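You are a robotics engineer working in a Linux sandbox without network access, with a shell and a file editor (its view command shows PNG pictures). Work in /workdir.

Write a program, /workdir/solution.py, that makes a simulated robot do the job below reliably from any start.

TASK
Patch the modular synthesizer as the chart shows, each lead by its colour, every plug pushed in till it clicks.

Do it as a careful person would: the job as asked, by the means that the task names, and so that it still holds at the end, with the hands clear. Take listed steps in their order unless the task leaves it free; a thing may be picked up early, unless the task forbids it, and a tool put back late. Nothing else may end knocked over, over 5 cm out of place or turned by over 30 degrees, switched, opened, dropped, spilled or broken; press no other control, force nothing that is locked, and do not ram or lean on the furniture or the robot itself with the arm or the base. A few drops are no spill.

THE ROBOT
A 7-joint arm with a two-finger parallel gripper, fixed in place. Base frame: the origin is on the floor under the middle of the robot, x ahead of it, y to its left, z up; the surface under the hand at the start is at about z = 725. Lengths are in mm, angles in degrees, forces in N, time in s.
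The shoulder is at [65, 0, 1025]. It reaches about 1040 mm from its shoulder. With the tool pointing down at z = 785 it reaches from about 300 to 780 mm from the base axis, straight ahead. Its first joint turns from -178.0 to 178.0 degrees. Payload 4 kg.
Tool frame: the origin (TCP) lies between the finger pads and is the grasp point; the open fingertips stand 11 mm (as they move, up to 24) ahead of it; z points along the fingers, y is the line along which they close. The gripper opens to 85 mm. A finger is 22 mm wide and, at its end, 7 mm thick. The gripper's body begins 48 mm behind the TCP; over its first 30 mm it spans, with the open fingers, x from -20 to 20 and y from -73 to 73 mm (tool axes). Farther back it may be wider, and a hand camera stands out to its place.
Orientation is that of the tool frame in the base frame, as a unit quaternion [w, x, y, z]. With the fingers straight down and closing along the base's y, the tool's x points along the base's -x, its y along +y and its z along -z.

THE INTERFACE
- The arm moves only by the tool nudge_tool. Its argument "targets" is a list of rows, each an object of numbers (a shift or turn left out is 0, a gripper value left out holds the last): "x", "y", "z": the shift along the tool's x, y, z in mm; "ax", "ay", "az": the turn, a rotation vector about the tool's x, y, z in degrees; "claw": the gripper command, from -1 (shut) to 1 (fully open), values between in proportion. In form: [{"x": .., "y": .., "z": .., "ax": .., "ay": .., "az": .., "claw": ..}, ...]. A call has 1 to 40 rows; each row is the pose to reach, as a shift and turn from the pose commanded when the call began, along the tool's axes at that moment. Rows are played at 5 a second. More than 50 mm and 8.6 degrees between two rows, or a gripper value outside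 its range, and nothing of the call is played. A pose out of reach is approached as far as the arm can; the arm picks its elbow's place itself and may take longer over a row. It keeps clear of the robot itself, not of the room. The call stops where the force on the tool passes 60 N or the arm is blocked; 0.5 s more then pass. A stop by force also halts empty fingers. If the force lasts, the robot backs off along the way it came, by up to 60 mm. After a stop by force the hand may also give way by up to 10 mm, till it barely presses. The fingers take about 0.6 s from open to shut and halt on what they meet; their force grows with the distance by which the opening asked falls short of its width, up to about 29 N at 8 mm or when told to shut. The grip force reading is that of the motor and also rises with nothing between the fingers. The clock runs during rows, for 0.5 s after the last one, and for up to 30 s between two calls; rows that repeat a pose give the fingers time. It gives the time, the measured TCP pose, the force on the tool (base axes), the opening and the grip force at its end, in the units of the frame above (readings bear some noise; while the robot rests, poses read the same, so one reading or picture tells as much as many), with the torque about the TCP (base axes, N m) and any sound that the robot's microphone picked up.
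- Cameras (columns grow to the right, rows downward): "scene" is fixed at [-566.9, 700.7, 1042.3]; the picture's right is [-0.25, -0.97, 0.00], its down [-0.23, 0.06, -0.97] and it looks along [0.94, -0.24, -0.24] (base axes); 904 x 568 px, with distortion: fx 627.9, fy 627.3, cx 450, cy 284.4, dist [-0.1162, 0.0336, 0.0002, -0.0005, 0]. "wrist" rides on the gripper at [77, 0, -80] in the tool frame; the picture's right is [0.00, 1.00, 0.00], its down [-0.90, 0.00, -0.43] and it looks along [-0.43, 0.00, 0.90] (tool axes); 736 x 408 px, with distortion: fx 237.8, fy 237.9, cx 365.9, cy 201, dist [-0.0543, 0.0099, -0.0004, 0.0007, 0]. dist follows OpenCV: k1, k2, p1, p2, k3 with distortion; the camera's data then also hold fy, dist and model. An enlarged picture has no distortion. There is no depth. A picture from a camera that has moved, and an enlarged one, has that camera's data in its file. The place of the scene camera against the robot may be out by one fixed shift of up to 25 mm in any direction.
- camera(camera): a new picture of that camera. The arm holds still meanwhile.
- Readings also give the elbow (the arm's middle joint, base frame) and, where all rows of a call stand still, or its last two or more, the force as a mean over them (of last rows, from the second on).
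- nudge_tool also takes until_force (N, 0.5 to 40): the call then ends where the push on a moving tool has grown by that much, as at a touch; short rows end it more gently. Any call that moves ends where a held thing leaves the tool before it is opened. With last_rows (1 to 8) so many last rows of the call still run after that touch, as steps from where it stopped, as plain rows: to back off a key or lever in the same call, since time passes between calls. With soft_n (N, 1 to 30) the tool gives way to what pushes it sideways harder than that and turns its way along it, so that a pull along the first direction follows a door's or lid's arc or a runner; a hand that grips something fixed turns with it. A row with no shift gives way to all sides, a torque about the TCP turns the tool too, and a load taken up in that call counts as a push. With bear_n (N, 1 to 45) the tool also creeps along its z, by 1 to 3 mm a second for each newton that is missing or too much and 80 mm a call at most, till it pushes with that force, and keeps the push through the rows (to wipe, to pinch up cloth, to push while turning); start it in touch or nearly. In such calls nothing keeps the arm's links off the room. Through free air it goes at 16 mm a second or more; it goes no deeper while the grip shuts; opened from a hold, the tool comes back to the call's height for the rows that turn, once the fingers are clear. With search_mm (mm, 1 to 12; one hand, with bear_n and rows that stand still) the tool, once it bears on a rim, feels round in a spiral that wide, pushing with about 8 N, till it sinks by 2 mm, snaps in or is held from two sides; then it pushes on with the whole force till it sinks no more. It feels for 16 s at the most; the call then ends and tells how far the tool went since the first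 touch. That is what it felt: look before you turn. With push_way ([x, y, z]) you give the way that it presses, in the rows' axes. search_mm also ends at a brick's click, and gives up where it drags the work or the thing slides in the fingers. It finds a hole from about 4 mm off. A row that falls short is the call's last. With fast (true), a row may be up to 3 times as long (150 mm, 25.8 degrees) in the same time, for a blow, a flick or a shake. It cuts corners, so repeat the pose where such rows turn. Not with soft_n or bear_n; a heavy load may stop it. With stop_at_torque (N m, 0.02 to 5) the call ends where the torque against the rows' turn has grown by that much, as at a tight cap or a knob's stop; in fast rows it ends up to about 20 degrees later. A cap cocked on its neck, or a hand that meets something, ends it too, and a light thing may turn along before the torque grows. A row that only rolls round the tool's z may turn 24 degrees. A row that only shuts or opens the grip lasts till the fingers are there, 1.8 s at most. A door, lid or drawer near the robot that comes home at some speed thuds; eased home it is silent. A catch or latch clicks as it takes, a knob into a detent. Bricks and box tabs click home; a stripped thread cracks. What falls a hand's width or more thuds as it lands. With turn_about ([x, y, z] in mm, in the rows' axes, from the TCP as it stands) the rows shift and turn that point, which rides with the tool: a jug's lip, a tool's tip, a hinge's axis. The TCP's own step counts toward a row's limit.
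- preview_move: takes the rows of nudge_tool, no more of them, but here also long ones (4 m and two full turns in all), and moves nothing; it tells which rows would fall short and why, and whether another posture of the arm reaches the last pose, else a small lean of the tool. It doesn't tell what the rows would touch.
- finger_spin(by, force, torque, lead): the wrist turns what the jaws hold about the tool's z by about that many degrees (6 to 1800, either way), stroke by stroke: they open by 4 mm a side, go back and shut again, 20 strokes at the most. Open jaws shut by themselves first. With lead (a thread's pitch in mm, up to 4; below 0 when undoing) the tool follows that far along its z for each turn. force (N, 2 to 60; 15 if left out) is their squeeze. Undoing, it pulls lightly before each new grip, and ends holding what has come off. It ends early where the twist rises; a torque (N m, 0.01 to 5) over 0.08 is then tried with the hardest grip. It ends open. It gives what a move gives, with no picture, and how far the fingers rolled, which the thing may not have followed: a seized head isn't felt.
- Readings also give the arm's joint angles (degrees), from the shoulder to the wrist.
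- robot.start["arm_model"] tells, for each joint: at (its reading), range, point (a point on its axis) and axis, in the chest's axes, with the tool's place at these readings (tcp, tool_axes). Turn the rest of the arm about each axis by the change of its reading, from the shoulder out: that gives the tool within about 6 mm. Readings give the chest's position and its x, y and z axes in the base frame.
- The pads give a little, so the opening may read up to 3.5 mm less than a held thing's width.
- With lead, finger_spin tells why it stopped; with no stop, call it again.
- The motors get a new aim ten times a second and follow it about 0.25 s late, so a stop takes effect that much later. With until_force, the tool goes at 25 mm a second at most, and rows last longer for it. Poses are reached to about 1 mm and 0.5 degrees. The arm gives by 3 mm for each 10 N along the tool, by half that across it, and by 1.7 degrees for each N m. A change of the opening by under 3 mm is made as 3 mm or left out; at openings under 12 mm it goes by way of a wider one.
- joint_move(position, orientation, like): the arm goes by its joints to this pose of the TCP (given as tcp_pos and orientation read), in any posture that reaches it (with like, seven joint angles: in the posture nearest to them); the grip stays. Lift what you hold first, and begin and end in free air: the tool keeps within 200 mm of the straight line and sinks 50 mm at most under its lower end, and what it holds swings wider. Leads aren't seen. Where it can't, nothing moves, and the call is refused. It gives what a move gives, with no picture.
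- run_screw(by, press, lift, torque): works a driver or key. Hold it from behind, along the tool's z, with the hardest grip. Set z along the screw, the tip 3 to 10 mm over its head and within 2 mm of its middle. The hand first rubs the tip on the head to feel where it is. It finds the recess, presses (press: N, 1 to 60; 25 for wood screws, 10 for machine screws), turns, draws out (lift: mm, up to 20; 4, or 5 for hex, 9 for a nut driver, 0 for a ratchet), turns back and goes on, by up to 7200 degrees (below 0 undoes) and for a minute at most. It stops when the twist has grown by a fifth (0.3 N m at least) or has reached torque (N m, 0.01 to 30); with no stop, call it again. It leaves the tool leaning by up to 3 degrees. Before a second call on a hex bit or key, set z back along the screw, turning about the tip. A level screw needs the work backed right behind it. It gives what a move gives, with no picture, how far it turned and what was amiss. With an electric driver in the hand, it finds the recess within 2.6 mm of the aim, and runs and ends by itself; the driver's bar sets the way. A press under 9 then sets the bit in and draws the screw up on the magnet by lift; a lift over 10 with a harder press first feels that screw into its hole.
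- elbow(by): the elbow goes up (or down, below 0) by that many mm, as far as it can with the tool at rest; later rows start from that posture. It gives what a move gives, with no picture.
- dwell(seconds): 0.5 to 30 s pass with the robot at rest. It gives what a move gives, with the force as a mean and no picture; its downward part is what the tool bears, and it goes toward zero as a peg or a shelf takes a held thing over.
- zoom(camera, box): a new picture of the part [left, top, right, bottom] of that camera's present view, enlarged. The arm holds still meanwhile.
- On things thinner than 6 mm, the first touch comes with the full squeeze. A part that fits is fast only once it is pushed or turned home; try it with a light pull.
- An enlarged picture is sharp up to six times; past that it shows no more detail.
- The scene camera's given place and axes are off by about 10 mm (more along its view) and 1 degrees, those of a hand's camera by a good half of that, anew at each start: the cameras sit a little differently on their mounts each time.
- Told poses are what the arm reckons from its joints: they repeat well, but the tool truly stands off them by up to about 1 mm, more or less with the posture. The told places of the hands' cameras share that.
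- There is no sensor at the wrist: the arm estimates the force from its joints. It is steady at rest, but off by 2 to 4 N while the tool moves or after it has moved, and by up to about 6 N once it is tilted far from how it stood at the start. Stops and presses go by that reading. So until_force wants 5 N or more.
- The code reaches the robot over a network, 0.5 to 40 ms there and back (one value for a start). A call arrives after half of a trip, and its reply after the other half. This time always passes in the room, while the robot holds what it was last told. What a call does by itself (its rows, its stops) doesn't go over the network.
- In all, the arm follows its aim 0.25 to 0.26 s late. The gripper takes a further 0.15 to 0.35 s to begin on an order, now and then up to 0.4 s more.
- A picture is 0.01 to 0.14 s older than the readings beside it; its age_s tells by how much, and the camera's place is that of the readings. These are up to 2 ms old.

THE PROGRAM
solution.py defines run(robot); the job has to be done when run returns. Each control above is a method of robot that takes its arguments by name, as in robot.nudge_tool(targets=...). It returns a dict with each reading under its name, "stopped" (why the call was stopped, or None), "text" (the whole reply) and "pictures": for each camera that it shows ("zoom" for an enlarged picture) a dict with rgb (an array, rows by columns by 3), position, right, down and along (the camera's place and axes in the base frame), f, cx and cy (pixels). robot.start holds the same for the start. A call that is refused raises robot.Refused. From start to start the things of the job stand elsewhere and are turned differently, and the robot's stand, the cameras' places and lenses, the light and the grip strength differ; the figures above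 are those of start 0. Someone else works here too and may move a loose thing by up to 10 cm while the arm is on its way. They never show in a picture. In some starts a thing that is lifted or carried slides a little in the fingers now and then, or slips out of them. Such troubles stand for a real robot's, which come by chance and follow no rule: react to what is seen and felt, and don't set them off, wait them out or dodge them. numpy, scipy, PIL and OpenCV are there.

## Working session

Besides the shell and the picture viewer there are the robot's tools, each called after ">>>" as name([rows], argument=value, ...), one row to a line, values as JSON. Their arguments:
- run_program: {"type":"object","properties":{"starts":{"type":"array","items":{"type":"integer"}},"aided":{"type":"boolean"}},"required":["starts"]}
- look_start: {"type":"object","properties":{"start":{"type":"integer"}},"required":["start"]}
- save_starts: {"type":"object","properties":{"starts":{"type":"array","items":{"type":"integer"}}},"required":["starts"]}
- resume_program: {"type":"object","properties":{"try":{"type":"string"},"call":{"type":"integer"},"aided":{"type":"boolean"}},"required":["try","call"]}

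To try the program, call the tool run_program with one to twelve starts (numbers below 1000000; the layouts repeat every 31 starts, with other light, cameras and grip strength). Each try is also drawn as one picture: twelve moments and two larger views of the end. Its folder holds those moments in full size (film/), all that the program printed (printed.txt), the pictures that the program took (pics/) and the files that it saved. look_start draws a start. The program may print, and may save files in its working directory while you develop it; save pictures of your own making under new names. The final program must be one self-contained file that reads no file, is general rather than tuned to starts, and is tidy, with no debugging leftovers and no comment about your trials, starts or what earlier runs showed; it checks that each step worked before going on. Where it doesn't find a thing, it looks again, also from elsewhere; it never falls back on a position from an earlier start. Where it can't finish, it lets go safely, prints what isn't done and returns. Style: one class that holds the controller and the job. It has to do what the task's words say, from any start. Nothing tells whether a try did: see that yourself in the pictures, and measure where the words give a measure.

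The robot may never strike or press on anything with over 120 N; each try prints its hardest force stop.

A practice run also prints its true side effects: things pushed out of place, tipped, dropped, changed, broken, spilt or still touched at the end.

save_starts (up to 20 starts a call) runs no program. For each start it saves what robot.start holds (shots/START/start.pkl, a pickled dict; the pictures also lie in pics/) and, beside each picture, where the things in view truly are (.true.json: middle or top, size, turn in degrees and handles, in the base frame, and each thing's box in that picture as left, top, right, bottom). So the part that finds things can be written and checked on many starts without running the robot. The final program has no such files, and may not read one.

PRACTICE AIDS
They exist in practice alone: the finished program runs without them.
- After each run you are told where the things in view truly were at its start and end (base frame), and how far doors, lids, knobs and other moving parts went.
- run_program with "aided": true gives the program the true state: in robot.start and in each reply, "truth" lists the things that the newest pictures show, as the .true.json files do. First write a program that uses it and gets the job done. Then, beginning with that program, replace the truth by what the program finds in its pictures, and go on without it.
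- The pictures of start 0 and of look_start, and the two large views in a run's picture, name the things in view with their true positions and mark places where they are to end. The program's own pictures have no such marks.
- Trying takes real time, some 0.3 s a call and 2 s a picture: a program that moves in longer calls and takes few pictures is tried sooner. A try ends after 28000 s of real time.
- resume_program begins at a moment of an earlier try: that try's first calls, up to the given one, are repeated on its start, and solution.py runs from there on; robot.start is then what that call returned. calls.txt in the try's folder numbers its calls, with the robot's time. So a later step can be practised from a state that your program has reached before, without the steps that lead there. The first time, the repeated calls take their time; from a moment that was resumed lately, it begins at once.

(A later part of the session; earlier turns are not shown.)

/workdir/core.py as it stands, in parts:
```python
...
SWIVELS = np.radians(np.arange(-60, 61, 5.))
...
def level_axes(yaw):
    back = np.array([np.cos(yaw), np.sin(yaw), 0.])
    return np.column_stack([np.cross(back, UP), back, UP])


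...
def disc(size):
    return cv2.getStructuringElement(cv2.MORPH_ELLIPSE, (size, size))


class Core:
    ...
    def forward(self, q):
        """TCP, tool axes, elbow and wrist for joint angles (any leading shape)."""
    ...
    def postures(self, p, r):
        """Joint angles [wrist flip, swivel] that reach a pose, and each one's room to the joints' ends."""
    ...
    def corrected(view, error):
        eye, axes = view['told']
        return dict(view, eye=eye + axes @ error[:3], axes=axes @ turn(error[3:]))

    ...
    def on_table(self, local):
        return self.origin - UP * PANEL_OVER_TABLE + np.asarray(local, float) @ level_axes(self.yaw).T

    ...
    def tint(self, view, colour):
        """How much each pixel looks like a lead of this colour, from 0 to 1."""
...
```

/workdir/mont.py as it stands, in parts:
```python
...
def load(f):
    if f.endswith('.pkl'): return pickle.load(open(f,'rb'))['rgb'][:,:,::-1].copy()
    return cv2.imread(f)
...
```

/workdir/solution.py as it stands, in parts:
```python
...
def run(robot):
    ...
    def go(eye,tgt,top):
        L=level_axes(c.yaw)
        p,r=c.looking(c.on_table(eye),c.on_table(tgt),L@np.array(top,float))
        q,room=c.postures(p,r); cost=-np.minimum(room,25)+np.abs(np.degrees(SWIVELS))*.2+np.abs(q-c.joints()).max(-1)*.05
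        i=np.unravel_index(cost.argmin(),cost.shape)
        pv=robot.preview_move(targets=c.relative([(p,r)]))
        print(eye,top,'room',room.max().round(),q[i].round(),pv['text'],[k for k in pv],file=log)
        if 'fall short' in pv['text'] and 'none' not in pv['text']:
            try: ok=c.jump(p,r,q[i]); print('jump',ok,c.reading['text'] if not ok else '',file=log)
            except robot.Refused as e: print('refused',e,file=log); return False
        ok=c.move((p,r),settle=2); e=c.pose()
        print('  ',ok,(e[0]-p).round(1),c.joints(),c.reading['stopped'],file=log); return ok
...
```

```bash
cd /workdir && cat dev.py | head -150; ls runs | tail -30; cat mont.py
```

```text
import numpy as np, pickle, os
from scipy.spatial.transform import Rotation as Rot
def q2R(q): return Rot.from_quat([q[1],q[2],q[3],q[0]]).as_matrix()
def R2q(R):
    q=Rot.from_matrix(R).as_quat(); return [float(q[3]),float(q[0]),float(q[1]),float(q[2])]
def unit(v): v=np.asarray(v,float); return v/np.linalg.norm(v)
def rot(axis,deg): return Rot.from_rotvec(unit(axis)*np.radians(deg)).as_matrix()
def frame(z,x):
    z=unit(z); x=np.asarray(x,float); x=unit(x-z*(x@z)); return np.column_stack([x,np.cross(z,x),z])
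CAMP=np.array([77.,0,-80]); CAMR=np.column_stack([[0,1,0],unit([-.9031,0,-.4294]),unit([-.4294,0,.9031])])
class Dev:
    def __init__(s,robot):
        s.r=robot; s.last=robot.start; s.n=0; s.log=[]
    @property
    def p(s): return np.array(s.last['tcp_pos'],float)
    @property
    def R(s): return q2R(s.last['orientation'])
    def go(s,p,R=None,claw=None,step=35,ang=7,**kw):
        R=s.R if R is None else R
        p0,R0=s.p,s.R
        d=R0.T@(np.asarray(p,float)-p0); w=np.degrees(Rot.from_matrix(R0.T@R).as_rotvec())
        n=int(max(1,np.ceil(np.linalg.norm(d)/step),np.ceil(np.linalg.norm(w)/ang)))
        rows=[]
        for i in range(1,n+1):
            f=i/n; row=dict(zip(('x','y','z','ax','ay','az'),map(float,np.r_[d*f,w*f])))
            if claw is not None: row['claw']=claw
            rows.append(row)
        s.last=s.r.nudge_tool(targets=rows,**kw)
        print('go',np.round(p,1),'->',s.last['tcp_pos'],'ang err %.2f'%np.degrees(Rot.from_matrix(s.R.T@R).magnitude()),s.last['stopped'],s.last['wrist_force'],s.last['opening'],s.last['joint angles'],'t',s.last['t'])
        return s.last
    def claw(s,c):
        s.last=s.r.nudge_tool(targets=[{'claw':c}]); print('claw',c,s.last['opening'],s.last['finger_force'],s.last['wrist_force'],s.last['stopped']); return s.last
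    def look(s,campos,target,up):
        z=unit(np.asarray(target,float)-campos); d=-np.asarray(up,float); d=unit(d-z*(d@z)); C=np.column_stack([np.cross(d,z),d,z])
        R=C@CAMR.T; return s.go(np.asarray(campos)-R@CAMP,R)
    def shot(s,name,cam='wrist',box=None):
        r=s.r.camera(camera=cam) if box is None else s.r.zoom(camera=cam,box=box)
        pic=r['pictures'][cam if box is None else 'zoom']
        rec=dict(pic); rec['tcp']=s.p; rec['R']=s.R; rec['name']=name
        pickle.dump(rec,open(name+'.pkl','wb'))
        return r

class Arm:
    def __init__(s,start):
        m=start['arm_model']; s.at=np.array(m['at']); s.rng=np.array(m['range']); c=np.array(start['chest position']); A=np.array(start['chest axes']).T
        s.pt=np.array(m['point'])@A.T+c; s.ax=np.array(m['axis'])@A.T; s.ax/=np.linalg.norm(s.ax,axis=1)[:,None]
        s.tcp=A@m['tcp']+c; s.R0=A@np.array(m['tool_axes']).T
    def fk(s,q):
        R=np.eye(3); t=np.zeros(3); P=[];Ax=[]
        Rs=Rot.from_rotvec(s.ax*np.radians(np.asarray(q)-s.at)[:,None]).as_matrix()
        for i in range(7):
            P.append(R@s.pt[i]+t); Ax.append(R@s.ax[i])
            t=t+R@(s.pt[i]-Rs[i]@s.pt[i]); R=R@Rs[i]
        return R@s.tcp+t,R@s.R0,np.array(P),np.array(Ax)
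    def ik(s,p,R,q,n=60):
        q=np.array(q,float)
        for _ in range(n):
            t,Rt,P,Ax=s.fk(q); e=np.r_[(p-t)/300,Rot.from_matrix(R@Rt.T).as_rotvec()]
            if np.linalg.norm(e)<1e-3: return q
            J=np.vstack([np.cross(Ax,t-P).T/300,Ax.T]); dq=np.degrees(J.T@np.linalg.solve(J@J.T+1e-3*np.eye(6),e))
            q=np.clip(q+dq*min(1,20/np.abs(dq).max()),s.rng[:,0]+2,s.rng[:,1]-2)
        return None
def backp(p,uv,z):
    v=np.column_stack([p['right'],p['down'],p['along']])@np.array([(uv[0]-p['cx'])/p['f'],(uv[1]-p['cy'])/p['f'],1]); return p['position']+v*(z-p['position'][2])/v[2]
def szoom(d,name,P,half):
    sc=d.r.start['pictures']['scene'] if not hasattr(d,'sc') else d.sc
    C=np.column_stack([sc['right'],sc['down'],sc['along']]); v=C.T@(P-sc['position']); u=sc['cx']+sc['f']*v[0]/v[2]; w=sc['cy']+sc['f']*v[1]/v[2]; h=sc['f']*half/v[2]
    d.shot(name,'scene',box=[int(max(0,u-h)),int(max(0,w-h*.63)),int(min(904,u+h)),int(min(568,w+h*.63))])
def wzoom(d,name,P,half):
    C=d.R@CAMR; c=d.p+d.R@CAMP; v=C.T@(P-c); u=365.9+237.8*v[0]/v[2]; w=201+237.8*v[1]/v[2]; h=237.8*half/v[2]
    d.shot(name,box=[int(max(0,u-h)),int(max(0,w-h*.557)),int(min(736,u+h)),int(min(408,w+h*.557))])
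def clawfor(mm): return 2*mm/85-1
Z=np.array([0,0,1.])
def grasp_frame(dv,up,a):
    a=np.radians(a); return frame(dv*np.cos(a)-up*np.sin(a),dv*np.sin(a)+up*np.cos(a))
# start 1
O=np.array([579.9,51,781.3]); U=np.array([0,-1.,0]); Vv=np.array([np.cos(np.radians(20)),0,np.sin(np.radians(20))]); N=np.cross(U,Vv)
def jack(c,r): return O+U*50*(c-2.5)-Vv*40*(r-1)
002_start1
004_start1
005_start1
006_start1
007_start1
008_start1
009_start0
009_start12
009_start2
010_start0
010_start11
010_start12
010_start17
010_start19
010_start2
import sys, pickle, cv2, numpy as np
def load(f):
    if f.endswith('.pkl'): return pickle.load(open(f,'rb'))['rgb'][:,:,::-1].copy()
    return cv2.imread(f)
out,cols,w=sys.argv[1],int(sys.argv[2]),int(sys.argv[3])
ims=[]
for f in sys.argv[4:]:
    im=load(f); h=int(w*410/736)
    s=min(w/im.shape[1],h/im.shape[0]); im=cv2.resize(im,None,fx=s,fy=s,interpolation=cv2.INTER_AREA if s<1 else cv2.INTER_CUBIC)
    c=np.zeros((h,w,3),np.uint8); c[:im.shape[0],:im.shape[1]]=im[:h,:w]
    cv2.putText(c,f.split('/')[-1][:-4],(5,15),0,.5,(0,255,255),1); ims.append(c)
while len(ims)%cols: ims.append(ims[0]*0)
cv2.imwrite(out,np.vstack([np.hstack(ims[i:i+cols]) for i in range(0,len(ims),cols)]))
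```

View /workdir/start0/pics/000_scene.png

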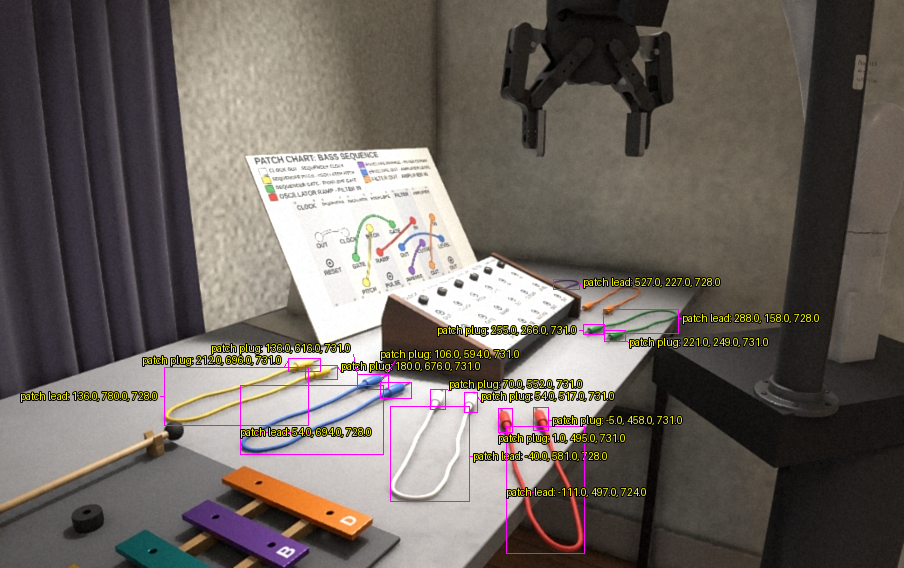

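```bash
cd /workdir && cat > t.py <<'E'
import pickle,cv2,numpy as np
ims=[]
for s in (0,12,17):
    d=pickle.load(open(f'runs/010_start{s}/survey.pkl','rb'))
    V=d['views']
    ims.append(np.hstack([cv2.resize(V[i]['rgb'][:,:,::-1],(620,345)) for i in (2,5,9)]))
cv2.imwrite('v/a.png',np.vstack(ims))
E
python t.py
```

```text
(no output)
```

View /workdir/v/a.png

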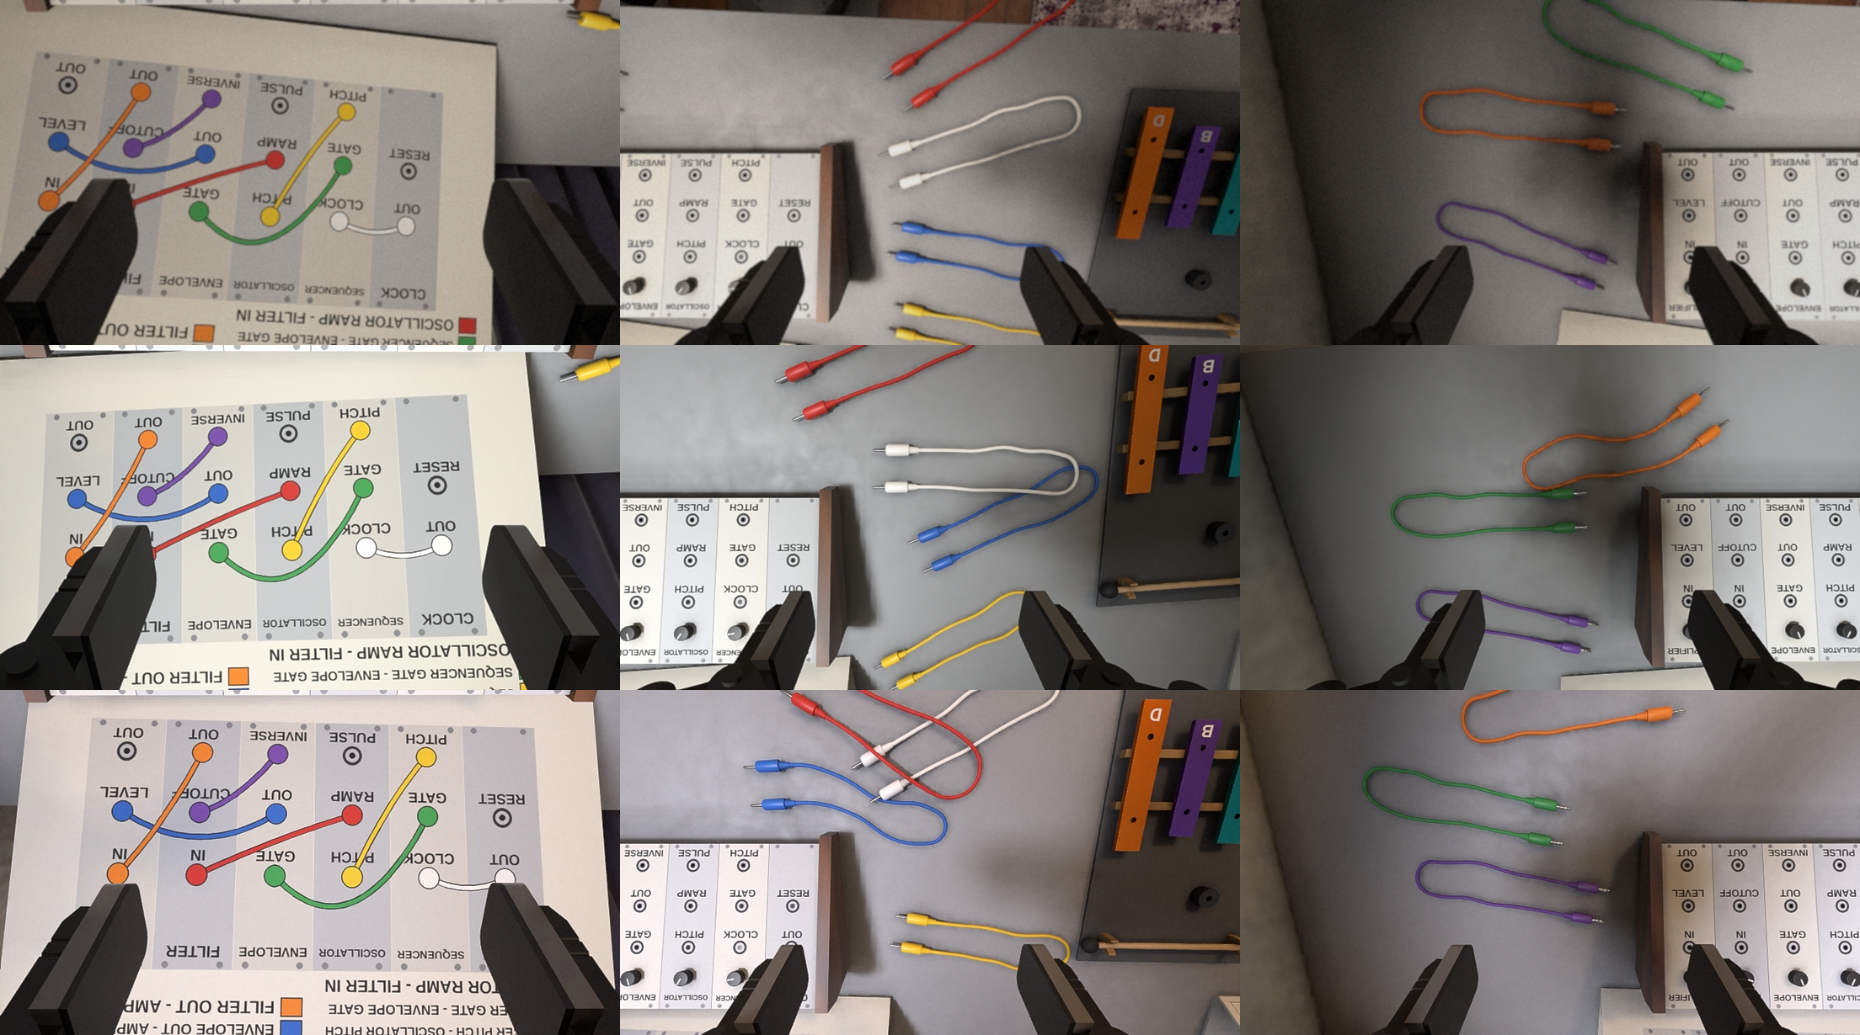

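```bash
cd /workdir && cat > t.py <<'E'
import pickle,re,numpy as np
from core import *
class R: pass
for s in (0,2,12,17):
    r=R(); r.start=pickle.load(open(f'shots/{s}/start.pkl','rb')); c=Core(r)
    if s==0: print(c.joint_range.T,c.links,c.shoulder)
    out=[]
    for l in open(f'runs/010_start{s}/log.txt'):
        m=re.match(r'\s+(True|False) \[.*?\] \[(.*?)\]',l)
        if m:
            q=np.array(m.group(2).split(),float); p,Rr,e,w=c.forward(q); Q,room=c.postures(p,Rr)
            i=np.unravel_index(np.abs(Q-q).max(-1).argmin(),room.shape)
            out.append((int(np.degrees(SWIVELS[i[1]])),q.round().astype(int).tolist()))
    print(s,out)
E
python t.py; sed -n 1,12p runs/010_start2/log.txt | cut -c1-260
```

```text
[[-175. -126. -175.    2. -175. -117. -175.]
 [ 175.  126.  175.  145.  175.  117.  175.]] [420.76951086 314.41331667 309.70044441] [ 6.0100e+01 -1.2000e-02  1.0249e+03]
0 [(10, [45, 24, -24, 92, 8, 72, 156]), (10, [50, 27, -21, 95, 10, 61, 152]), (5, [68, 26, -6, 95, 9, 60, 94]), (0, [52, 22, -6, 103, -12, 49, 88]), (5, [65, 16, -17, 118, 29, 40, 127]), (50, [10, 48, -72, 92, 34, 71, 175]), (20, [23, 20, -59, 111, 46, 44, 120]), (25, [66, 34, -42, 84, 51, 87, 115]), (40, [66, 50, -50, 61, 28, 88, 120]), (40, [73, 54, -49, 51, 29, 92, 118]), (35, [1, 37, -58, 89, 30, 81, 165]), (35, [5, 36, -58, 91, 29, 80, 160])]
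2 [(0, [11, 10, 8, 110, -2, 67, 176]), (0, [16, 14, 5, 114, 5, 52, 109]), (-5, [-1, 12, 10, 118, -19, 49, 113]), (0, [10, 0, -4, 136, 20, 31, 148]), (59, [-63, 63, -99, 105, 49, 86, 167]), (50, [-72, 35, -106, 126, 60, 56, 115]), (29, [-14, 28, -73, 109, 54, 86, 106]), (50, [-8, 46, -76, 91, 35, 82, 107]), (50, [1, 48, -73, 85, 36, 84, 104]), (59, [-76, 54, -91, 95, 50, 97, 159]), (59, [-73, 52, -91, 99, 48, 95, 154])]
12 [(-14, [-29, 31, 25, 79, -13, 79, -176]), (-20, [-24, 36, 33, 83, -20, 69, -170]), (25, [-57, 38, -39, 82, -150, -70, -91]), (29, [-78, 39, -48, 87, -160, -59, -109]), (29, [-75, 33, -60, 109, -127, -53, -59]), (59, [-87, 60, -77, 74, -136, -86, 2]), (40, [-86, 34, -69, 101, -124, -52, -53]), (35, [-46, 40, -53, 80, -119, -88, -57]), (50, [-41, 57, -61, 52, -141, -97, -53]), (50, [-33, 59, -59, 43, -141, -100, -54]), (55, [-95, 54, -68, 66, -134, -97, -13]), (55, [-92, 52, -68, 69, -136, -96, -17])]
17 [(10, [46, 40, -12, 63, 6, 84, 170]), (5, [47, 47, -10, 58, 7, 77, 170]), (-5, [60, 45, 5, 61, 1, 74, 114]), (-5, [48, 42, 6, 68, -17, 67, 99]), (5, [54, 30, -6, 94, 18, 43, 156]), (-20, [50, 52, 27, 51, 149, -90, 51]), (-25, [77, 32, 40, 87, 151, -44, 17]), (-50, [100, 52, 67, 64, 160, -71, 1]), (-45, [77, 65, 50, 16, 131, -113, -20]), (-45, [46, 56, 52, 43, 145, -102, 33]), (-45, [51, 55, 52, 47, 145, -100, 31])]
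[0, -110, 340] [0, -1, 0] room 39.0 [-50.  21. -71. 110.  18.  70. 150.] every row is in reach ['stopped', 'text', 'every row is in reach', 'pictures']
   True [0.2 0.1 0. ] [ 10.7   9.7   7.8 109.6  -2.   66.9 176. ] None
0.2943492 [420.   4. 781.] -4.0
[0, -90, 290] [0, -1, 0] room 44.0 [-45.  24. -62. 113.  24.  60. 148.] every row is in reach ['stopped', 'text', 'every row is in reach', 'pictures']
   True [-0.9 -0.1 -0.1] [-7.000e-01  1.460e+01 -1.400e+00  1.127e+02  1.000e-01  5.520e+01
  1.752e+02] None
       17 0.08 [421.9   7.3 781.2] -1.96 [-0.  -0.8  7.7] [-0.12  0.12  0.05]
[-110, -60, 280] [-1, -0.7, 0] room 65.0 [ 12.  14.   0. 114.   6.  52. 107.] every row is in reach ['stopped', 'text', 'every row is in reach', 'pictures']
   True [ 0.3  0.2 -0.4] [ 16.4  13.9   5.4 113.9   4.6  51.9 109.1] None
       16 0.07 [417.1   4.1 781.4] -1.98 [-3.4 -4.8  5.8] [-0.07  0.1   0.08]
[-60, -10, 300] [-1, 0, 0] room 71.0 [-10.  12.   0. 117. -16.  48. 109.] every row is in reach ['stopped', 'text', 'every row is in reach', 'pictures']
   True [-0.3 -0.2  0. ] [ -1.3  12.2  10.5 117.8 -19.4  48.9 112.6] None
```

```bash
cd /workdir && df -h . | tail -1; du -sh runs/010_start0; ls runs/010_start0 runs/010_start0/pics | head -30; head -5 runs/010_start0/calls.txt | cut -c1-200; cat > t.py <<'E'
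import pickle,numpy as np,cv2
from core import *
# chart geometry from two views
ims=[]
for s in (0,2,11,12,17,19):
    d=pickle.load(open(f'runs/010_start{s}/survey.pkl','rb'))
    class R: pass
    r=R(); r.start=pickle.load(open(f'shots/{s}/start.pkl','rb')); c=Core(r); c.origin,c.yaw=d['origin'],d['yaw']
    V=[c.corrected(d['views'][i],d['mount']) for i in (2,3)]
    pts={}
    for col in ('yellow','green','purple','blue','orange'):
        P=[]
        for v in V:
            t=cv2.GaussianBlur(cv2.distanceTransform(np.uint8(c.tint(v,col)>.45),cv2.DIST_L2,5),(0,0),1.5)
            pk=(t==cv2.dilate(t,disc(15)))&(t>0.7*t.max()); y,x=np.nonzero(pk)
            o=np.argsort(y)[:1]
            P.append(v['axes']@np.array([(x[o[0]]-v['cx'])/v['f'],(y[o[0]]-v['cy'])/v['f'],1]))
        A=np.column_stack([P[0],-P[1]]); tt=np.linalg.lstsq(A,V[1]['eye']-V[0]['eye'],rcond=None)[0]
        X=V[0]['eye']+tt[0]*P[0]; pts[col]=((X-c.on_table([0,0,0]))@level_axes(c.yaw)).round().tolist()
    print(s,pts)
E
python t.py
```

```text
/dev/vda        252G  1.8G   80G   3% /
28M	runs/010_start0
runs/010_start0:
calls.txt
film
film.png
log.txt
pics
printed.txt
solution.py
survey.pkl

runs/010_start0/pics:
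000_scene.json
000_scene.png
000_wrist.json
000_wrist.png
004_wrist.json
004_wrist.png
007_zoom.json
007_zoom.png
011_zoom.json
011_zoom.png
014_zoom.json
014_zoom.png
018_zoom.json
018_zoom.png
021_zoom.json
021_zoom.png
025_wrist.json
025_wrist.png
026_zoom.json
1 2.7 s preview_move
2 5.6 s nudge_tool
3 5.6 s camera
4 7.2 s preview_move
5 8.5 s nudge_tool
0 {'yellow': [-71.0, -7.0, 214.0], 'green': [-12.0, 58.0, 216.0], 'purple': [79.0, 206.0, 67.0], 'blue': [191.0, 213.0, 103.0], 'orange': [-108.0, 34.0, 156.0]}
2 {'yellow': [-8.0, 199.0, 66.0], 'green': [-8.0, 219.0, 105.0], 'purple': [102.0, 201.0, 66.0], 'blue': [47.0, 49.0, 209.0], 'orange': [-111.0, 38.0, 146.0]}
11 {'yellow': [-211.0, 175.0, 8.0], 'green': [-16.0, 51.0, 213.0], 'purple': [70.0, 203.0, 66.0], 'blue': [180.0, 212.0, 104.0], 'orange': [-107.0, 31.0, 154.0]}
12 {'yellow': [-200.0, 137.0, 55.0], 'green': [-41.0, 212.0, 105.0], 'purple': [70.0, 198.0, 66.0], 'blue': [35.0, 55.0, 211.0], 'orange': [-111.0, 33.0, 153.0]}
17 {'yellow': [-12.0, -55.0, 265.0], 'green': [-37.0, 33.0, 213.0], 'purple': [24.0, 168.0, 66.0], 'blue': [133.0, 185.0, 105.0], 'orange': [-107.0, 30.0, 156.0]}
19 {'yellow': [-19.0, -46.0, 266.0], 'green': [-54.0, 61.0, 210.0], 'purple': [-9.0, 215.0, 66.0], 'blue': [101.0, 232.0, 103.0], 'orange': [-108.0, 31.0, 155.0]}
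```

```bash
cd /workdir && cp core.py core_old.py && cat > core.py <<'E'
"""Patches a modular synthesizer as its chart shows. Lengths are in mm, forces in N."""
import numpy as np
import cv2
from scipy.optimize import least_squares
from scipy.spatial.transform import Rotation

UP = np.array([0., 0., 1.])
SWIVELS = np.radians(np.arange(-48, 49, 6.))

# The synthesizer. Its axes: u to the right, v to the back, and up (on the panel: out of the panel).
SLOPE = np.radians(20)
PANEL_OVER_TABLE = 56.
TABLE_HEIGHT = 725.
JACKS = {(c, r): np.array([50 * (c - 2.5), 40. * (1 - r), 0.])
         for c in range(6) for r in range(3) if (c, r) != (0, 2)}
KNOBS = np.array([[50 * (c - 2.5), 68., 6.] for c in range(6)])

# A plug, measured from the middle of its barrel toward its tip. Rims are (place, radius).
TIP = 26.
SEATED = 13.5
BARREL = np.array([(12, 4.5), (10, 6), (-11.3, 6), (-12, 5.3)])
PIN = np.array([(TIP, 0.8), (TIP - 2, 1.75)])
HUES = {'red': (3, 11), 'orange': (24, 10), 'yellow': (47, 13), 'green': (130, 32), 'blue': (219, 20),
        'purple': (268, 27)}

# Openings of the fingers.
WIDE, HOLDING, LOOSE = 27., 12., 21.


def unit(v):
    v = np.asarray(v, float)
    return v / np.maximum(np.linalg.norm(v, axis=-1, keepdims=True), 1e-9)


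def norm(v):
    return np.linalg.norm(v, axis=-1)


def between(a, b):
    return np.degrees(np.arccos(np.clip(np.sum(unit(a) * unit(b), -1), -1, 1)))


def turn(vector):
    return Rotation.from_rotvec(vector).as_matrix()


def rotvec(matrix):
    return Rotation.from_matrix(matrix).as_rotvec()


def about_z(angle):
    c, s, o = np.cos(angle), np.sin(angle), np.zeros_like(angle)
    return np.stack([c, -s, o, s, c, o, o, o, o + 1], -1).reshape(np.shape(angle) + (3, 3))


def about_y(angle):
    c, s, o = np.cos(angle), np.sin(angle), np.zeros_like(angle)
    return np.stack([c, o, s, o, o + 1, o, -s, o, c], -1).reshape(np.shape(angle) + (3, 3))


def frame(z, x):
    """Axes with this z, and x as near as can be to the given one."""
    z, x = np.broadcast_arrays(unit(z), x)
    x = unit(x - z * np.sum(x * z, -1, keepdims=True))
    return np.stack([x, np.cross(z, x), z], -1)


def level_axes(yaw):
    back = np.array([np.cos(yaw), np.sin(yaw), 0.])
    return np.column_stack([np.cross(back, UP), back, UP])


def panel_axes(yaw):
    return level_axes(yaw) @ turn([SLOPE, 0, 0])


def project(view, points):
    v = (points - view['eye']) @ view['axes']
    depth = np.maximum(v[..., 2], 1)
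    x, y = v[..., 0] / depth, v[..., 1] / depth
    if 'dist' in view:
        k1, k2, p1, p2, k3 = view['dist']
        r = np.minimum(x * x + y * y, 6)
        s = 1 + r * (k1 + r * (k2 + r * k3))
        x, y = (x * s + 2 * p1 * x * y + p2 * (r + 2 * x * x),
                y * s + p1 * (r + 2 * y * y) + 2 * p2 * x * y)
    return np.stack([view['cx'] + view['f'] * x, view['cy'] + view.get('fy', view['f']) * y], -1)


def rays(view, pixels):
    """The lines of sight through pixels, each as long as a unit of depth."""
    matrix = np.array([[view['f'], 0, view['cx']], [0, view.get('fy', view['f']), view['cy']], [0, 0, 1.]])
    flat = cv2.undistortPoints(np.array(pixels, float).reshape(-1, 1, 2), matrix,
                               np.array(view.get('dist', np.zeros(5)), float))[:, 0]
    return np.column_stack([flat, np.ones(len(flat))]) @ view['axes'].T


def sample(image, view, points, outside=0.):
    uv = project(view, points).astype(np.float32)
    shape = uv.shape[:-1]
    count = int(np.prod(shape))
    width = min(count, 1024)
    flat = np.resize(uv.reshape(-1, 2), (-(-count // width), width, 2))
    values = cv2.remap(image, flat, None, cv2.INTER_LINEAR, borderValue=(outside,) * 4)
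    return values.reshape((-1,) + image.shape[2:])[:count].reshape(shape + image.shape[2:])


def sheet(origin, a, b, along_a, along_b):
    return origin + along_a[None, :, None] * a + along_b[:, None, None] * b


def disc(size):
    return cv2.getStructuringElement(cv2.MORPH_ELLIPSE, (size, size))


def fingertip(opening):
    """How far the fingertips stand ahead of the TCP."""
    return 24 - 57 * (1 - np.sqrt(1 - ((opening / 2 - 6.2) / 57) ** 2))


def hand_boxes(opening):
    """The hand as boxes in the tool's axes: [box, low or high corner, axis]."""
    h, t = opening / 2, fingertip(opening)
    paired = [((-11, h, t - 38), (11, h + 7, t)), ((-8, h + 7, t - 45), (8, h + 14, t - 16))]
    return np.array(paired + [((a[0], -b[1], a[2]), (b[0], -a[1], b[2])) for a, b in paired] + [
        ((-20, -h - 33, t - 65), (20, h + 33, t - 42)), ((-20, -h - 48, t - 80), (20, h + 48, t - 65)),
        ((-20, -70, -100), (20, 70, t - 80)), ((-36, -40, -160), (36, 40, -92)), ((-42, -42, -350), (42, 42, -160)),
        ((20, -15, -110), (94, 15, -79)), ((-53, -18, -115), (-29, 18, -80)), ((32, -48, -157), (75, 48, -135))], float)


def hand_points(opening):
    """Points along the edges of the hand's boxes."""
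    points = []
    for low, high in hand_boxes(opening):
        step = 12 + 0.2 * max(-high[2], 0)
        ticks = [np.linspace(a, b, 1 + int(np.ceil((b - a) / step))) for a, b in zip(low, high)]
        grid = np.stack(np.meshgrid(*ticks), -1).reshape(-1, 3)
        points.append(grid[(np.isclose(grid, low) | np.isclose(grid, high)).sum(1) >= 2])
    return np.vstack(points)


def box_distance(offsets):
    """Distance from a convex solid, given the distances from its faces along the last axis."""
    return norm(np.maximum(offsets, 0)) + np.minimum(offsets.max(-1), 0)


class Patcher:
    def __init__(self, robot):
        self.robot = robot
        self.reading = robot.start
        self.aim = self.pose()
        self.opening = robot.start['opening']
        model = robot.start['arm_model']
        points = np.array(model['point']) @ np.array(robot.start['chest axes']) + robot.start['chest position']
        self.joint_range = np.array(model['range'])
        self.shoulder = np.r_[points[0, :2], points[1, 2]]
        self.links = norm(np.diff([points[1], points[3], points[5], self.aim[0]], axis=0))
        self.flange = np.eye(3)
        self.flange = self.tool_axes(np.array(model['at'])).T @ self.aim[1]
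        self.mount_error = np.zeros(6)
        wrist = self.make_view(robot.start['pictures']['wrist'])
        self.lens = {k: wrist[k] for k in ('f', 'fy', 'cx', 'cy', 'dist') if k in wrist}
        self.size = np.array(wrist['rgb'].shape[1::-1], float)
        p, r = self.aim
        self.told_mount = r.T @ (wrist['eye'] - p), r.T @ wrist['axes']
        self.origin = self.yaw = None
        self.chart_foot = 135.
        self.patch = {}
        self.plugged = {}
        self.loose = {}

    def note(self, *words):  #dev
        pass  #dev

    def show(self, name, view, plugs=(), marks=()):  #dev
        pass  #dev

    # ---- The arm

    def pose(self):
        w, x, y, z = self.reading['orientation']
        return np.array(self.reading['tcp_pos'], float), Rotation.from_quat([x, y, z, w]).as_matrix()

    def joints(self):
        return np.array(self.reading['joint angles'], float)

    def force(self):
        return np.array(self.reading['wrist_force'], float)

    def tool_axes(self, q):
        q = np.radians(q)
        return (about_z(q[..., 0]) @ about_y(q[..., 1]) @ about_z(-q[..., 2]) @ about_y(q[..., 3])
                @ about_z(-q[..., 4]) @ about_y(q[..., 5]) @ about_z(-q[..., 6]) @ self.flange)

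    def postures(self, p, r):
        """For each pose, the joint angles of the postures that reach it, and how cramped each of them is."""
        a, b, c = self.links
        reach = (p - c * r[..., 2] - self.shoulder)[:, None]
        span, line = norm(reach), unit(reach)
        bend = np.arccos(np.clip((span ** 2 - a * a - b * b) / (2 * a * b), -1, 1))
        lift = np.arctan2(b * np.sin(bend), a + b * np.cos(bend))[..., None]
        high = unit(UP - line * line[..., 2:])
        out = np.cos(SWIVELS)[:, None] * high + np.sin(SWIVELS)[:, None] * np.cross(line, high)
        upper, hinge = np.cos(lift) * line + np.sin(lift) * out, np.cross(out, line)
        q1, q2 = np.arctan2(upper[..., 1], upper[..., 0]), np.arccos(np.clip(upper[..., 2], -1, 1))
        behind = np.cos(q1 - np.arctan2(line[..., 1], line[..., 0])) < -0.3
        q1, q2 = np.where(behind, q1 - np.pi * np.sign(q1), q1), np.where(behind, -q2, q2)
        axes = about_z(q1) @ about_y(q2)
        q3 = np.arctan2(np.sum(hinge * axes[..., 0], -1), np.sum(hinge * axes[..., 1], -1))
        q4 = bend + 0 * q3
        rest = np.swapaxes(axes @ about_z(-q3) @ about_y(q4), -1, -2) @ (r @ self.flange.T)[:, None]
        q = np.degrees(np.concatenate([np.stack([
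            q1, q2, q3, q4, -np.arctan2(side * rest[..., 1, 2], side * rest[..., 0, 2]),
            side * np.arccos(np.clip(rest[..., 2, 2], -1, 1)),
            -np.arctan2(side * rest[..., 2, 1], -side * rest[..., 2, 0])], -1) for side in (1, -1)], 1))
        room = (np.minimum(q - self.joint_range[:, 0], self.joint_range[:, 1] - q) * [1, 2, 1, 3, .6, 2, .7]).min(-1)
        return q, np.where(room < 3, np.inf, np.maximum(35 - room, 0) + 0.25 * np.abs(np.degrees(np.tile(SWIVELS, 2))))

    def posture(self, p, r, near):
        """For each pose, the best posture to go to from the joint angles near, and its cost."""
        q, cost = self.postures(p, r)
        cost = cost + 0.08 * norm((q - near) * [1, 1, 1, 1, 1, 1, 0.7])
        best = cost.argmin(1)
        return q[np.arange(len(q)), best], cost.min(1)

    def rows(self, poses, step, swing):
        """Poses along straight lines through the given ones, from the commanded pose on."""
        out = []
        p0, r0 = self.aim
        for p, r in poses:
            w = rotvec(r0.T @ r)
            n = int(np.ceil(max(1, norm(p - p0) / step, np.degrees(norm(w)) / swing)))
            out += [(p0 + (p - p0) * i / n, r0 @ turn(w * i / n)) for i in range(1, n + 1)]
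            p0, r0 = p, r
        return out

    def relative(self, poses):
        p0, r0 = self.aim
        keys = 'x', 'y', 'z', 'ax', 'ay', 'az'
        return [dict(zip(keys, map(float, np.r_[r0.T @ (p - p0), np.degrees(rotvec(r0.T @ r))])))
                for p, r in poses]

    def in_reach(self, poses):
        try:
            text = self.robot.preview_move(targets=self.relative(poses))['text']
        except self.robot.Refused as refusal:
            self.note('preview refused', refusal)
            return False
        if 'fall short' in text: self.note('   preview', len(poses), text[:200])
        return 'fall short' not in text

    def move(self, *poses, step=30., swing=7., settle=0, **options):
        """Goes through the poses; tells whether the arm got to the last without being stopped."""
        path = self.rows(poses, step, swing) + [poses[-1]] * settle
        for i in range(0, len(path), 20):
            part = path[i:i + 20]
            self.reading = self.robot.nudge_tool(targets=self.relative(part), **options)
            self.aim = part[-1]
            if self.reading['stopped'] or self.off(self.aim) > 15:
                self.note('   move ended', self.reading['stopped'], self.off(self.aim), self.force(), self.joints())
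                self.aim = self.pose()
                return False
        return True

    def shift(self, by, **options):
        return self.move((self.aim[0] + by, self.aim[1]), **options)

    def off(self, pose):
        p, r = self.pose()
        return norm(p - pose[0]) + 150 * norm(rotvec(r.T @ pose[1]))

    def fingers(self, opening):
        self.opening = max(opening, HOLDING)
        self.reading = self.robot.nudge_tool(targets=[{'claw': float(np.clip(opening / 42.5 - 1, -1, 1))}])
        return self.reading['opening']

    def jump(self, p, r, q):
        """Goes to a pose by the joints, which also unwinds the arm."""
        x, y, z, w = Rotation.from_matrix(r).as_quat()
        try:
            self.reading = self.robot.joint_move(position=[float(v) for v in p], like=[float(v) for v in q],
                                                 orientation=[float(v) for v in (w, x, y, z)])
        except self.robot.Refused as refusal:
            self.note('jump refused', refusal)
            return False
        arrived = self.off((p, r)) < 15
        self.aim = (p, r) if arrived else self.pose()
        return arrived

    # ---- What stands in the hand's way

    def on_panel(self, local):
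        return self.origin + np.asarray(local, float) @ panel_axes(self.yaw).T

    def on_table(self, local):
        return self.origin - UP * PANEL_OVER_TABLE + np.asarray(local, float) @ level_axes(self.yaw).T

    def table_place(self, points):
        return (points - self.origin + UP * PANEL_OVER_TABLE) @ level_axes(self.yaw)

    def normal(self):
        return panel_axes(self.yaw)[:, 2]

    def support(self, points):
        """Distance from the table and the synthesizer's case."""
        u, v, w = np.moveaxis(self.table_place(points), -1, 0)
        over = (points - self.origin) @ self.normal() - 4 * (np.abs(u) > 148)
        return np.minimum(w, box_distance(np.stack([np.abs(u) - 162, np.maximum(-65 - v, v - 100), over], -1)))

    def chart_distance(self, points):
        u, v, w = np.moveaxis(self.table_place(points), -1, 0)
        return box_distance(np.stack([np.abs(u) - 240, (self.chart_foot - v) * 0.94 + w * 0.34, w - 300], -1))

    def clearance(self, points):
        """Distance from all that is hard: the supports, the knobs, the chart, and the ends of the bench."""
        u, _, w = np.moveaxis(self.table_place(points), -1, 0)
        across, along, over = np.moveaxis((points - self.origin) @ panel_axes(self.yaw), -1, 0)
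        column = np.clip(np.round(across / 50 + 2.5), 0, 5) * 50 - 125
        knobs = box_distance(np.stack([np.hypot(across - column, along - KNOBS[0, 1]) - 10, over - 15], -1))
        return np.minimum.reduce([self.support(points), knobs, self.chart_distance(points), 535 - u,
                                  np.maximum(u + 430, w - 70)])

    def room(self, p, r, opening):
        """For each pose, how clear of hard things the hand is; parts far from the fingertips want a margin."""
        points = hand_points(opening)
        margin = np.clip(0.05 * (norm(points - [0, 0, 24]) - 30), 0, 12)
        room = (self.clearance(p[:, None] + points @ np.swapaxes(r, 1, 2)) - margin).min(1)
        if self.plugged:
            plugs = self.on_panel([JACKS[j] + [0, 0, h] for j in self.plugged for h in (10, 20, 28)])
            room = np.minimum(room, self.gaps(p, r, opening, plugs).min(1) - 7)
        return room

    @staticmethod
    def gaps(p, r, opening, points):
        """Distances of points from the hand: [pose, point]."""
        local = ((points - p[:, None]) @ r).astype(np.float32)
        gaps = np.full(local.shape[:2], np.inf, np.float32)
        for low, high in hand_boxes(opening).astype(np.float32):
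            gaps = np.minimum(gaps, box_distance(np.maximum(low - local, local - high)))
        return gaps

    def brushing(self, p, r, opening):
        """For each pose, a cost for pushing into the cables that rise from the plugs on the panel."""
        if not self.plugged:
            return np.zeros(len(p))
        heights = np.array([42., 56, 70, 85, 100])
        points = self.on_panel([JACKS[j] + [0, 0, h] for j in self.plugged for h in heights])
        weights = np.tile((42 / heights) ** 2, len(self.plugged))
        return np.clip(8 - self.gaps(p, r, opening, points), 0, 25) @ weights

    def over_cables(self, p, r, opening):
        """For each pose, how far the hand reaches down into the space where the plugged cables arch."""
        if not self.plugged:
            return np.zeros(len(p))
        u, v, w = np.moveaxis(self.table_place(p[:, None] + hand_points(opening) @ np.swapaxes(r, 1, 2)), -1, 0)
        depth = np.minimum.reduce([210 - np.abs(u), v + 150, 150 - v, 230 - w])
        return np.maximum(depth, 0).max(1)

    # ---- Ways through the air

    def route(self, start, near, goal, posture, opening):
        """Poses that lead up from start, across and down to goal, turning as the joints would; None if none do."""
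        (p0, r0), (p1, r1) = start, goal
        count = int(np.clip(max(np.abs(posture - near).max() / 22, norm(p1 - p0) / 70), 1, 8)) + 1
        t = np.linspace(0, 1, count + 1)
        r = self.tool_axes(near + t[:, None] * (posture - near))
        r = r @ turn((1 - t[:, None]) * rotvec(r[0].T @ r0) + t[:, None] * rotvec(r[-1].T @ r1))
        least = min(self.room(np.array([p0, p1]), np.array([r0, r1]), opening).min() - 1, 20)
        best, lowest = None, np.inf
        for rise in (-1000, 0, 50, 100, 160, 230):
            p = p0 + t[:, None] * (p1 - p0)
            p[:, 2] = np.maximum(p[:, 2], max(p0[2], p1[2]) + rise)
            all_p, all_r = np.vstack([p, (p0 + p[0]) / 2, (p1 + p[-1]) / 2]), np.concatenate([r, [r0, r1]])
            if self.room(all_p, all_r, opening).min() < least or np.isinf(self.postures(p, r)[1].min(1)).any():
                continue
            cost = self.over_cables(p, r, opening).mean() * norm(p1 - p0) / 100 + 0.05 * max(rise, -20)
            if cost < lowest:
                best, lowest = list(zip(p, r)) + [goal], cost
        return best and [pose for pose, before in zip(best, [start] + best)
                         if norm(pose[0] - before[0]) + norm(rotvec(before[1].T @ pose[1])) > 1e-3] or None

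    def go_to_best(self, p, r, cost, tries=6):
        """Goes to the cheapest of these poses that the arm can get to."""
        for unwound in (False, True):
            q, travel = self.posture(p, r, self.joints())
            total = cost + travel + np.where(self.room(p, r, self.opening) > 15, 0, np.inf)
            for _ in range(tries):
                k = total.argmin()
                if np.isinf(total[k]):
                    break
                if self.off((p[k], r[k])) < 6:
                    return True
                path = self.route(self.aim, self.joints(), (p[k], r[k]), q[k], self.opening)
                if path and self.in_reach(path) and self.move(*path, settle=2):
                    return True
                total = total + 40 * (norm(q - q[k]) < 45)
                total[k] = np.inf
            if unwound or not self.unwind():
                break
        return False

    def unwind(self):
        """Brings the empty hand high up and the arm into an easy posture."""
        self.note('UNWIND', self.joints())
        self.shift(UP * np.clip(330 - self.table_place(self.aim[0])[2], 0, 250))
        heading = unit((self.origin - self.shoulder) * [1, 1, 0])
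        for side in (1, -1):
            p = self.shoulder * [1, 1, 0] + 430 * heading + UP * (self.on_table([0, 0, 400])[2])
            r = frame(-UP, side * np.cross(UP, heading))
            q, cost = self.postures(p[None], r[None])
            if self.jump(p, r, q[0, (cost[0] + np.abs(q[0, :, 4])).argmin()]):
                return True
        return False

    # ---- The cameras

    def make_view(self, picture, on_hand=True):
        view = {k: picture[k] for k in ('rgb', 'f', 'fy', 'cx', 'cy', 'dist') if k in picture}
        u, _, vt = np.linalg.svd(np.column_stack([picture['right'], picture['down'], picture['along']]))
        view['told'] = np.array(picture['position'], float), u @ vt
        return self.corrected(view, self.mount_error * on_hand)

    @staticmethod
    def corrected(view, error):
        eye, axes = view['told']
        return dict(view, eye=eye + axes @ error[:3], axes=axes @ turn(error[3:]))

    def camera_at(self, p, r):
        told = p + r @ self.told_mount[0], r @ self.told_mount[1]
        return self.corrected(dict(self.lens, told=told), self.mount_error)

    def picture(self):
        return self.make_view(self.robot.camera(camera='wrist')['pictures']['wrist'])

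    def close_up(self, point, half_width):
        camera = self.camera_at(*self.pose())
        depth = max((point - camera['eye']) @ camera['axes'][:, 2], 30)
        half = self.size / 2 * np.clip(camera['f'] * half_width / depth / (self.size[0] / 2), 1 / 6, 0.9)
        middle = np.clip(project(camera, point), half, self.size - half)
        box = [int(round(v)) for v in np.r_[middle - half, middle + half]]
        return self.make_view(self.robot.zoom(camera='wrist', box=box)['pictures']['zoom'])

    def look_at(self, target, distance, liking=None, tilts=(0, 18, 34), above=14.):
        """Brings the hand camera to where it sees target, clear of the fingers.

        liking gives a cost for the directions from the target to the camera and for the tool's axes.
        """
        tilt, around, roll = np.radians([(t, a, s) for t in tilts for a in range(0, 360, 45 if t else 360)
                                         for s in range(0, 360, 30)]).T
        towards = np.column_stack([np.sin(tilt) * np.cos(around), np.sin(tilt) * np.sin(around), np.cos(tilt)])
        towards = towards @ level_axes(self.yaw).T
        sight = frame(-towards, np.column_stack([np.cos(roll), np.sin(roll), 0 * roll]) @ level_axes(self.yaw).T)
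        r = sight @ turn([-np.radians(above), 0, 0]) @ self.told_mount[1].T
        p = target + distance * towards - r @ self.told_mount[0]
        blocked = self.clearance(target + towards[:, None] * np.linspace(25, 200, 8)[:, None]).min(1) < 5
        cost = (0.2 * np.degrees(tilt) + 100 * blocked + 0.5 * self.over_cables(p, r, self.opening)
                + (liking(towards, r) if liking else 0))
        return self.go_to_best(p, r, cost)

    # ---- Finding the synthesizer

    def search_panel(self, view, heights):
        """The score, middle and heading with which the pattern of jacks and knobs best fits a picture."""
        grey = view['rgb'].astype(np.float32).mean(2)
        ground = cv2.morphologyEx(grey, cv2.MORPH_CLOSE, disc(17))
        dark = np.minimum(cv2.GaussianBlur((ground - grey) / (ground + 10), (0, 0), 1.3), 0.35)
        dull = (1 - cv2.GaussianBlur(grey, (0, 0), 1.3) / (ground + 1)
                + np.clip(0.5 - ground / np.percentile(grey, 98), 0, 1)).astype(np.float32)
        marks = np.vstack([list(JACKS.values()), KNOBS])
        blank = np.array([(50 * (c - 2), v, 0) for c in range(5) for v in (-40, 0, 40, 68)]
                         + [(-125, -40, 0)] * 3 + [(u, v, 0) for u in (-143, 143) for v in (0, 40)], float)
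        points = np.vstack([marks, blank])
        kinds = [(round(z, 1), i < len(marks)) for i, z in enumerate((points @ panel_axes(0).T)[:, 2])]
        cell, rim = 3., 60
        xs, ys = np.arange(-300, 1000, cell), np.arange(-950, 950, cell)
        best = (-1,)
        for height in heights:
            planes = {}
            for z, marked in set(kinds):
                grid = sheet(UP * (height + z), np.eye(3)[0], np.eye(3)[1], xs, ys)
                planes[z, marked] = (sample(dark, view, grid) / len(marks) if marked
                                     else -sample(dull, view, grid, 0.1) / len(blank))
            for yaw in np.radians(np.arange(-90, 91, 2.)):
                shifts = np.round((points @ panel_axes(yaw).T)[:, :2] / cell).astype(int)
                score = np.zeros((len(ys) - 2 * rim, len(xs) - 2 * rim), np.float32)
                for (i, j), kind in zip(shifts, kinds):
                    score += planes[kind][rim + j:len(ys) - rim + j, rim + i:len(xs) - rim + i]
                j, i = np.unravel_index(score.argmax(), score.shape)
                if score[j, i] > best[0]:
                    best = score[j, i], np.array([xs[i + rim], ys[j + rim], height]), yaw
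        return best

    def find_rings(self, view, reach, jacks=JACKS, least=0.6):
        """Where the printed rings round the jacks lie in the picture: {jack: (column, row)}."""
        cell = 0.25
        ticks = np.arange(-8, 8.01, cell)
        radius = np.hypot(*np.meshgrid(ticks, ticks))
        pattern = cv2.GaussianBlur(((radius < 4.3) | (radius > 6.5)).astype(np.float32), (0, 0), 1.2)
        mask = ((radius > 4.7) & (radius < 7.9)).astype(np.float32)
        grey = np.log(view['rgb'].astype(np.float32).mean(2) + 12)
        ticks = np.arange(-8 - reach, 8.01 + reach, cell)
        u, v, _ = panel_axes(self.yaw).T
        found = {}
        for jack in jacks:
            middle = self.on_panel(JACKS[jack])
            patch = sample(grey, view, sheet(middle, u, v, ticks, ticks), -1)
            if np.mean(patch < 0) > 0.3:
                continue
            match = np.nan_to_num(cv2.matchTemplate(patch, pattern, cv2.TM_CCOEFF_NORMED, mask=mask), posinf=0)
            j, i = np.unravel_index(match.argmax(), match.shape)
            if match[j, i] < least or not (0 < i < len(match) - 1 and 0 < j < len(match) - 1):
                continue
            offset = [k + 0.5 * (a - c) / (a - 2 * b + c - 1e-9) for k, (a, b, c)
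                      in ((i, match[j, i - 1:i + 2]), (j, match[j - 1:j + 2, i]))]
            du, dv = np.array(offset) * cell - reach
            found[jack] = project(view, middle + du * u + dv * v)
        return found

    def fit_panel(self, sightings):
        """Fits the panel's place and the hand camera's mount to the rings seen from several poses."""
        def residuals(x):
            out = [(x[2:3] - TABLE_HEIGHT - PANEL_OVER_TABLE) / 2, x[4:7] / [6, 6, 12], x[7:10] / 0.012]
            for k, (view, rings) in enumerate(sightings):
                slack = x[10 + 6 * k:16 + 6 * k]
                points = x[:3] + np.array([JACKS[j] for j in rings]) @ panel_axes(x[3]).T
                seen = project(self.corrected(view, x[4:10] + slack), points)
                out += [(seen - np.array(list(rings.values()))).ravel() / 0.3, slack[:3] / 0.5, slack[3:] / 0.002]
            return np.concatenate(out)

        x = np.r_[self.origin, self.yaw, self.mount_error, np.zeros(6 * len(sightings))]
        scale = np.r_[1, 1, 1, 0.005, [1, 1, 1, 0.005, 0.005, 0.005] * (len(sightings) + 1)]
        x = least_squares(residuals, x, x_scale=scale).x
        fit = least_squares(residuals, x, x_scale=scale, loss='soft_l1', f_scale=2)
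        self.origin, self.yaw, self.mount_error = fit.x[:3], fit.x[3], fit.x[4:10]
        self.note('panel', len(sightings[-1][1]), np.median(np.abs(fit.fun)), self.origin, np.degrees(self.yaw), self.mount_error[:3], self.joints())
        return np.median(np.abs(fit.fun))

    def find_synthesizer(self):
        height = TABLE_HEIGHT + PANEL_OVER_TABLE
        scene = self.make_view(self.robot.start['pictures']['scene'], False)
        _, self.origin, self.yaw = self.search_panel(scene, height + np.arange(-30, 31, 10.))
        self.origin[2] = height
        self.look_at(self.origin, 300)
        _, self.origin, self.yaw = self.search_panel(self.picture(), height + np.arange(-10, 21, 10.))
        sightings = []
        for towards, side, distance in (((0, -.3, 1), 1, 260), ((-.6, -.2, 1), -1, 230), ((0, -.7, 1), -1, 220),
                                        ((0, .2, 1), -1, 260), ((.6, -.2, 1), 1, 230), ((0, -.7, 1), 1, 220)):
            axes = level_axes(self.yaw)
            self.look_at(self.origin, distance, lambda t, r: 2 * between(t, axes @ towards)
                         + 0.5 * between(r[..., 0], axes @ [side, -.4, 0]))
            view = self.close_up(self.origin, 170)
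            rings = self.find_rings(view, 14 if len(sightings) < 2 else 8)
            if len(rings) >= 5:
                sightings.append((view, rings))
                error = self.fit_panel(sightings)
        return len(sightings) >= 3 and error < 1
E
cat > t.py <<'E'
import pickle,numpy as np,cv2
from core_old import *
ims=[]
for s in (0,2,17):
    d=pickle.load(open(f'runs/010_start{s}/survey.pkl','rb'))
    class R: pass
    r=R(); r.start=pickle.load(open(f'shots/{s}/start.pkl','rb')); c=Core(r); c.origin,c.yaw=d['origin'],d['yaw']
    L=level_axes(c.yaw); row=[]
    for i in (1,3):
        v=c.corrected(d['views'][i],d['mount'])
        g=sheet(c.on_table([0,200,66]),L[:,0],L@[0,np.cos(1.2),np.sin(1.2)],np.arange(-260,260,.7),np.arange(170,-60,-.7))
        row.append(sample(v['rgb'],v,g)[:,:,::-1])
    ims.append(np.hstack(row))
cv2.imwrite('v/a.png',np.vstack(ims))
E
python t.py
```

```text
(no output)
```

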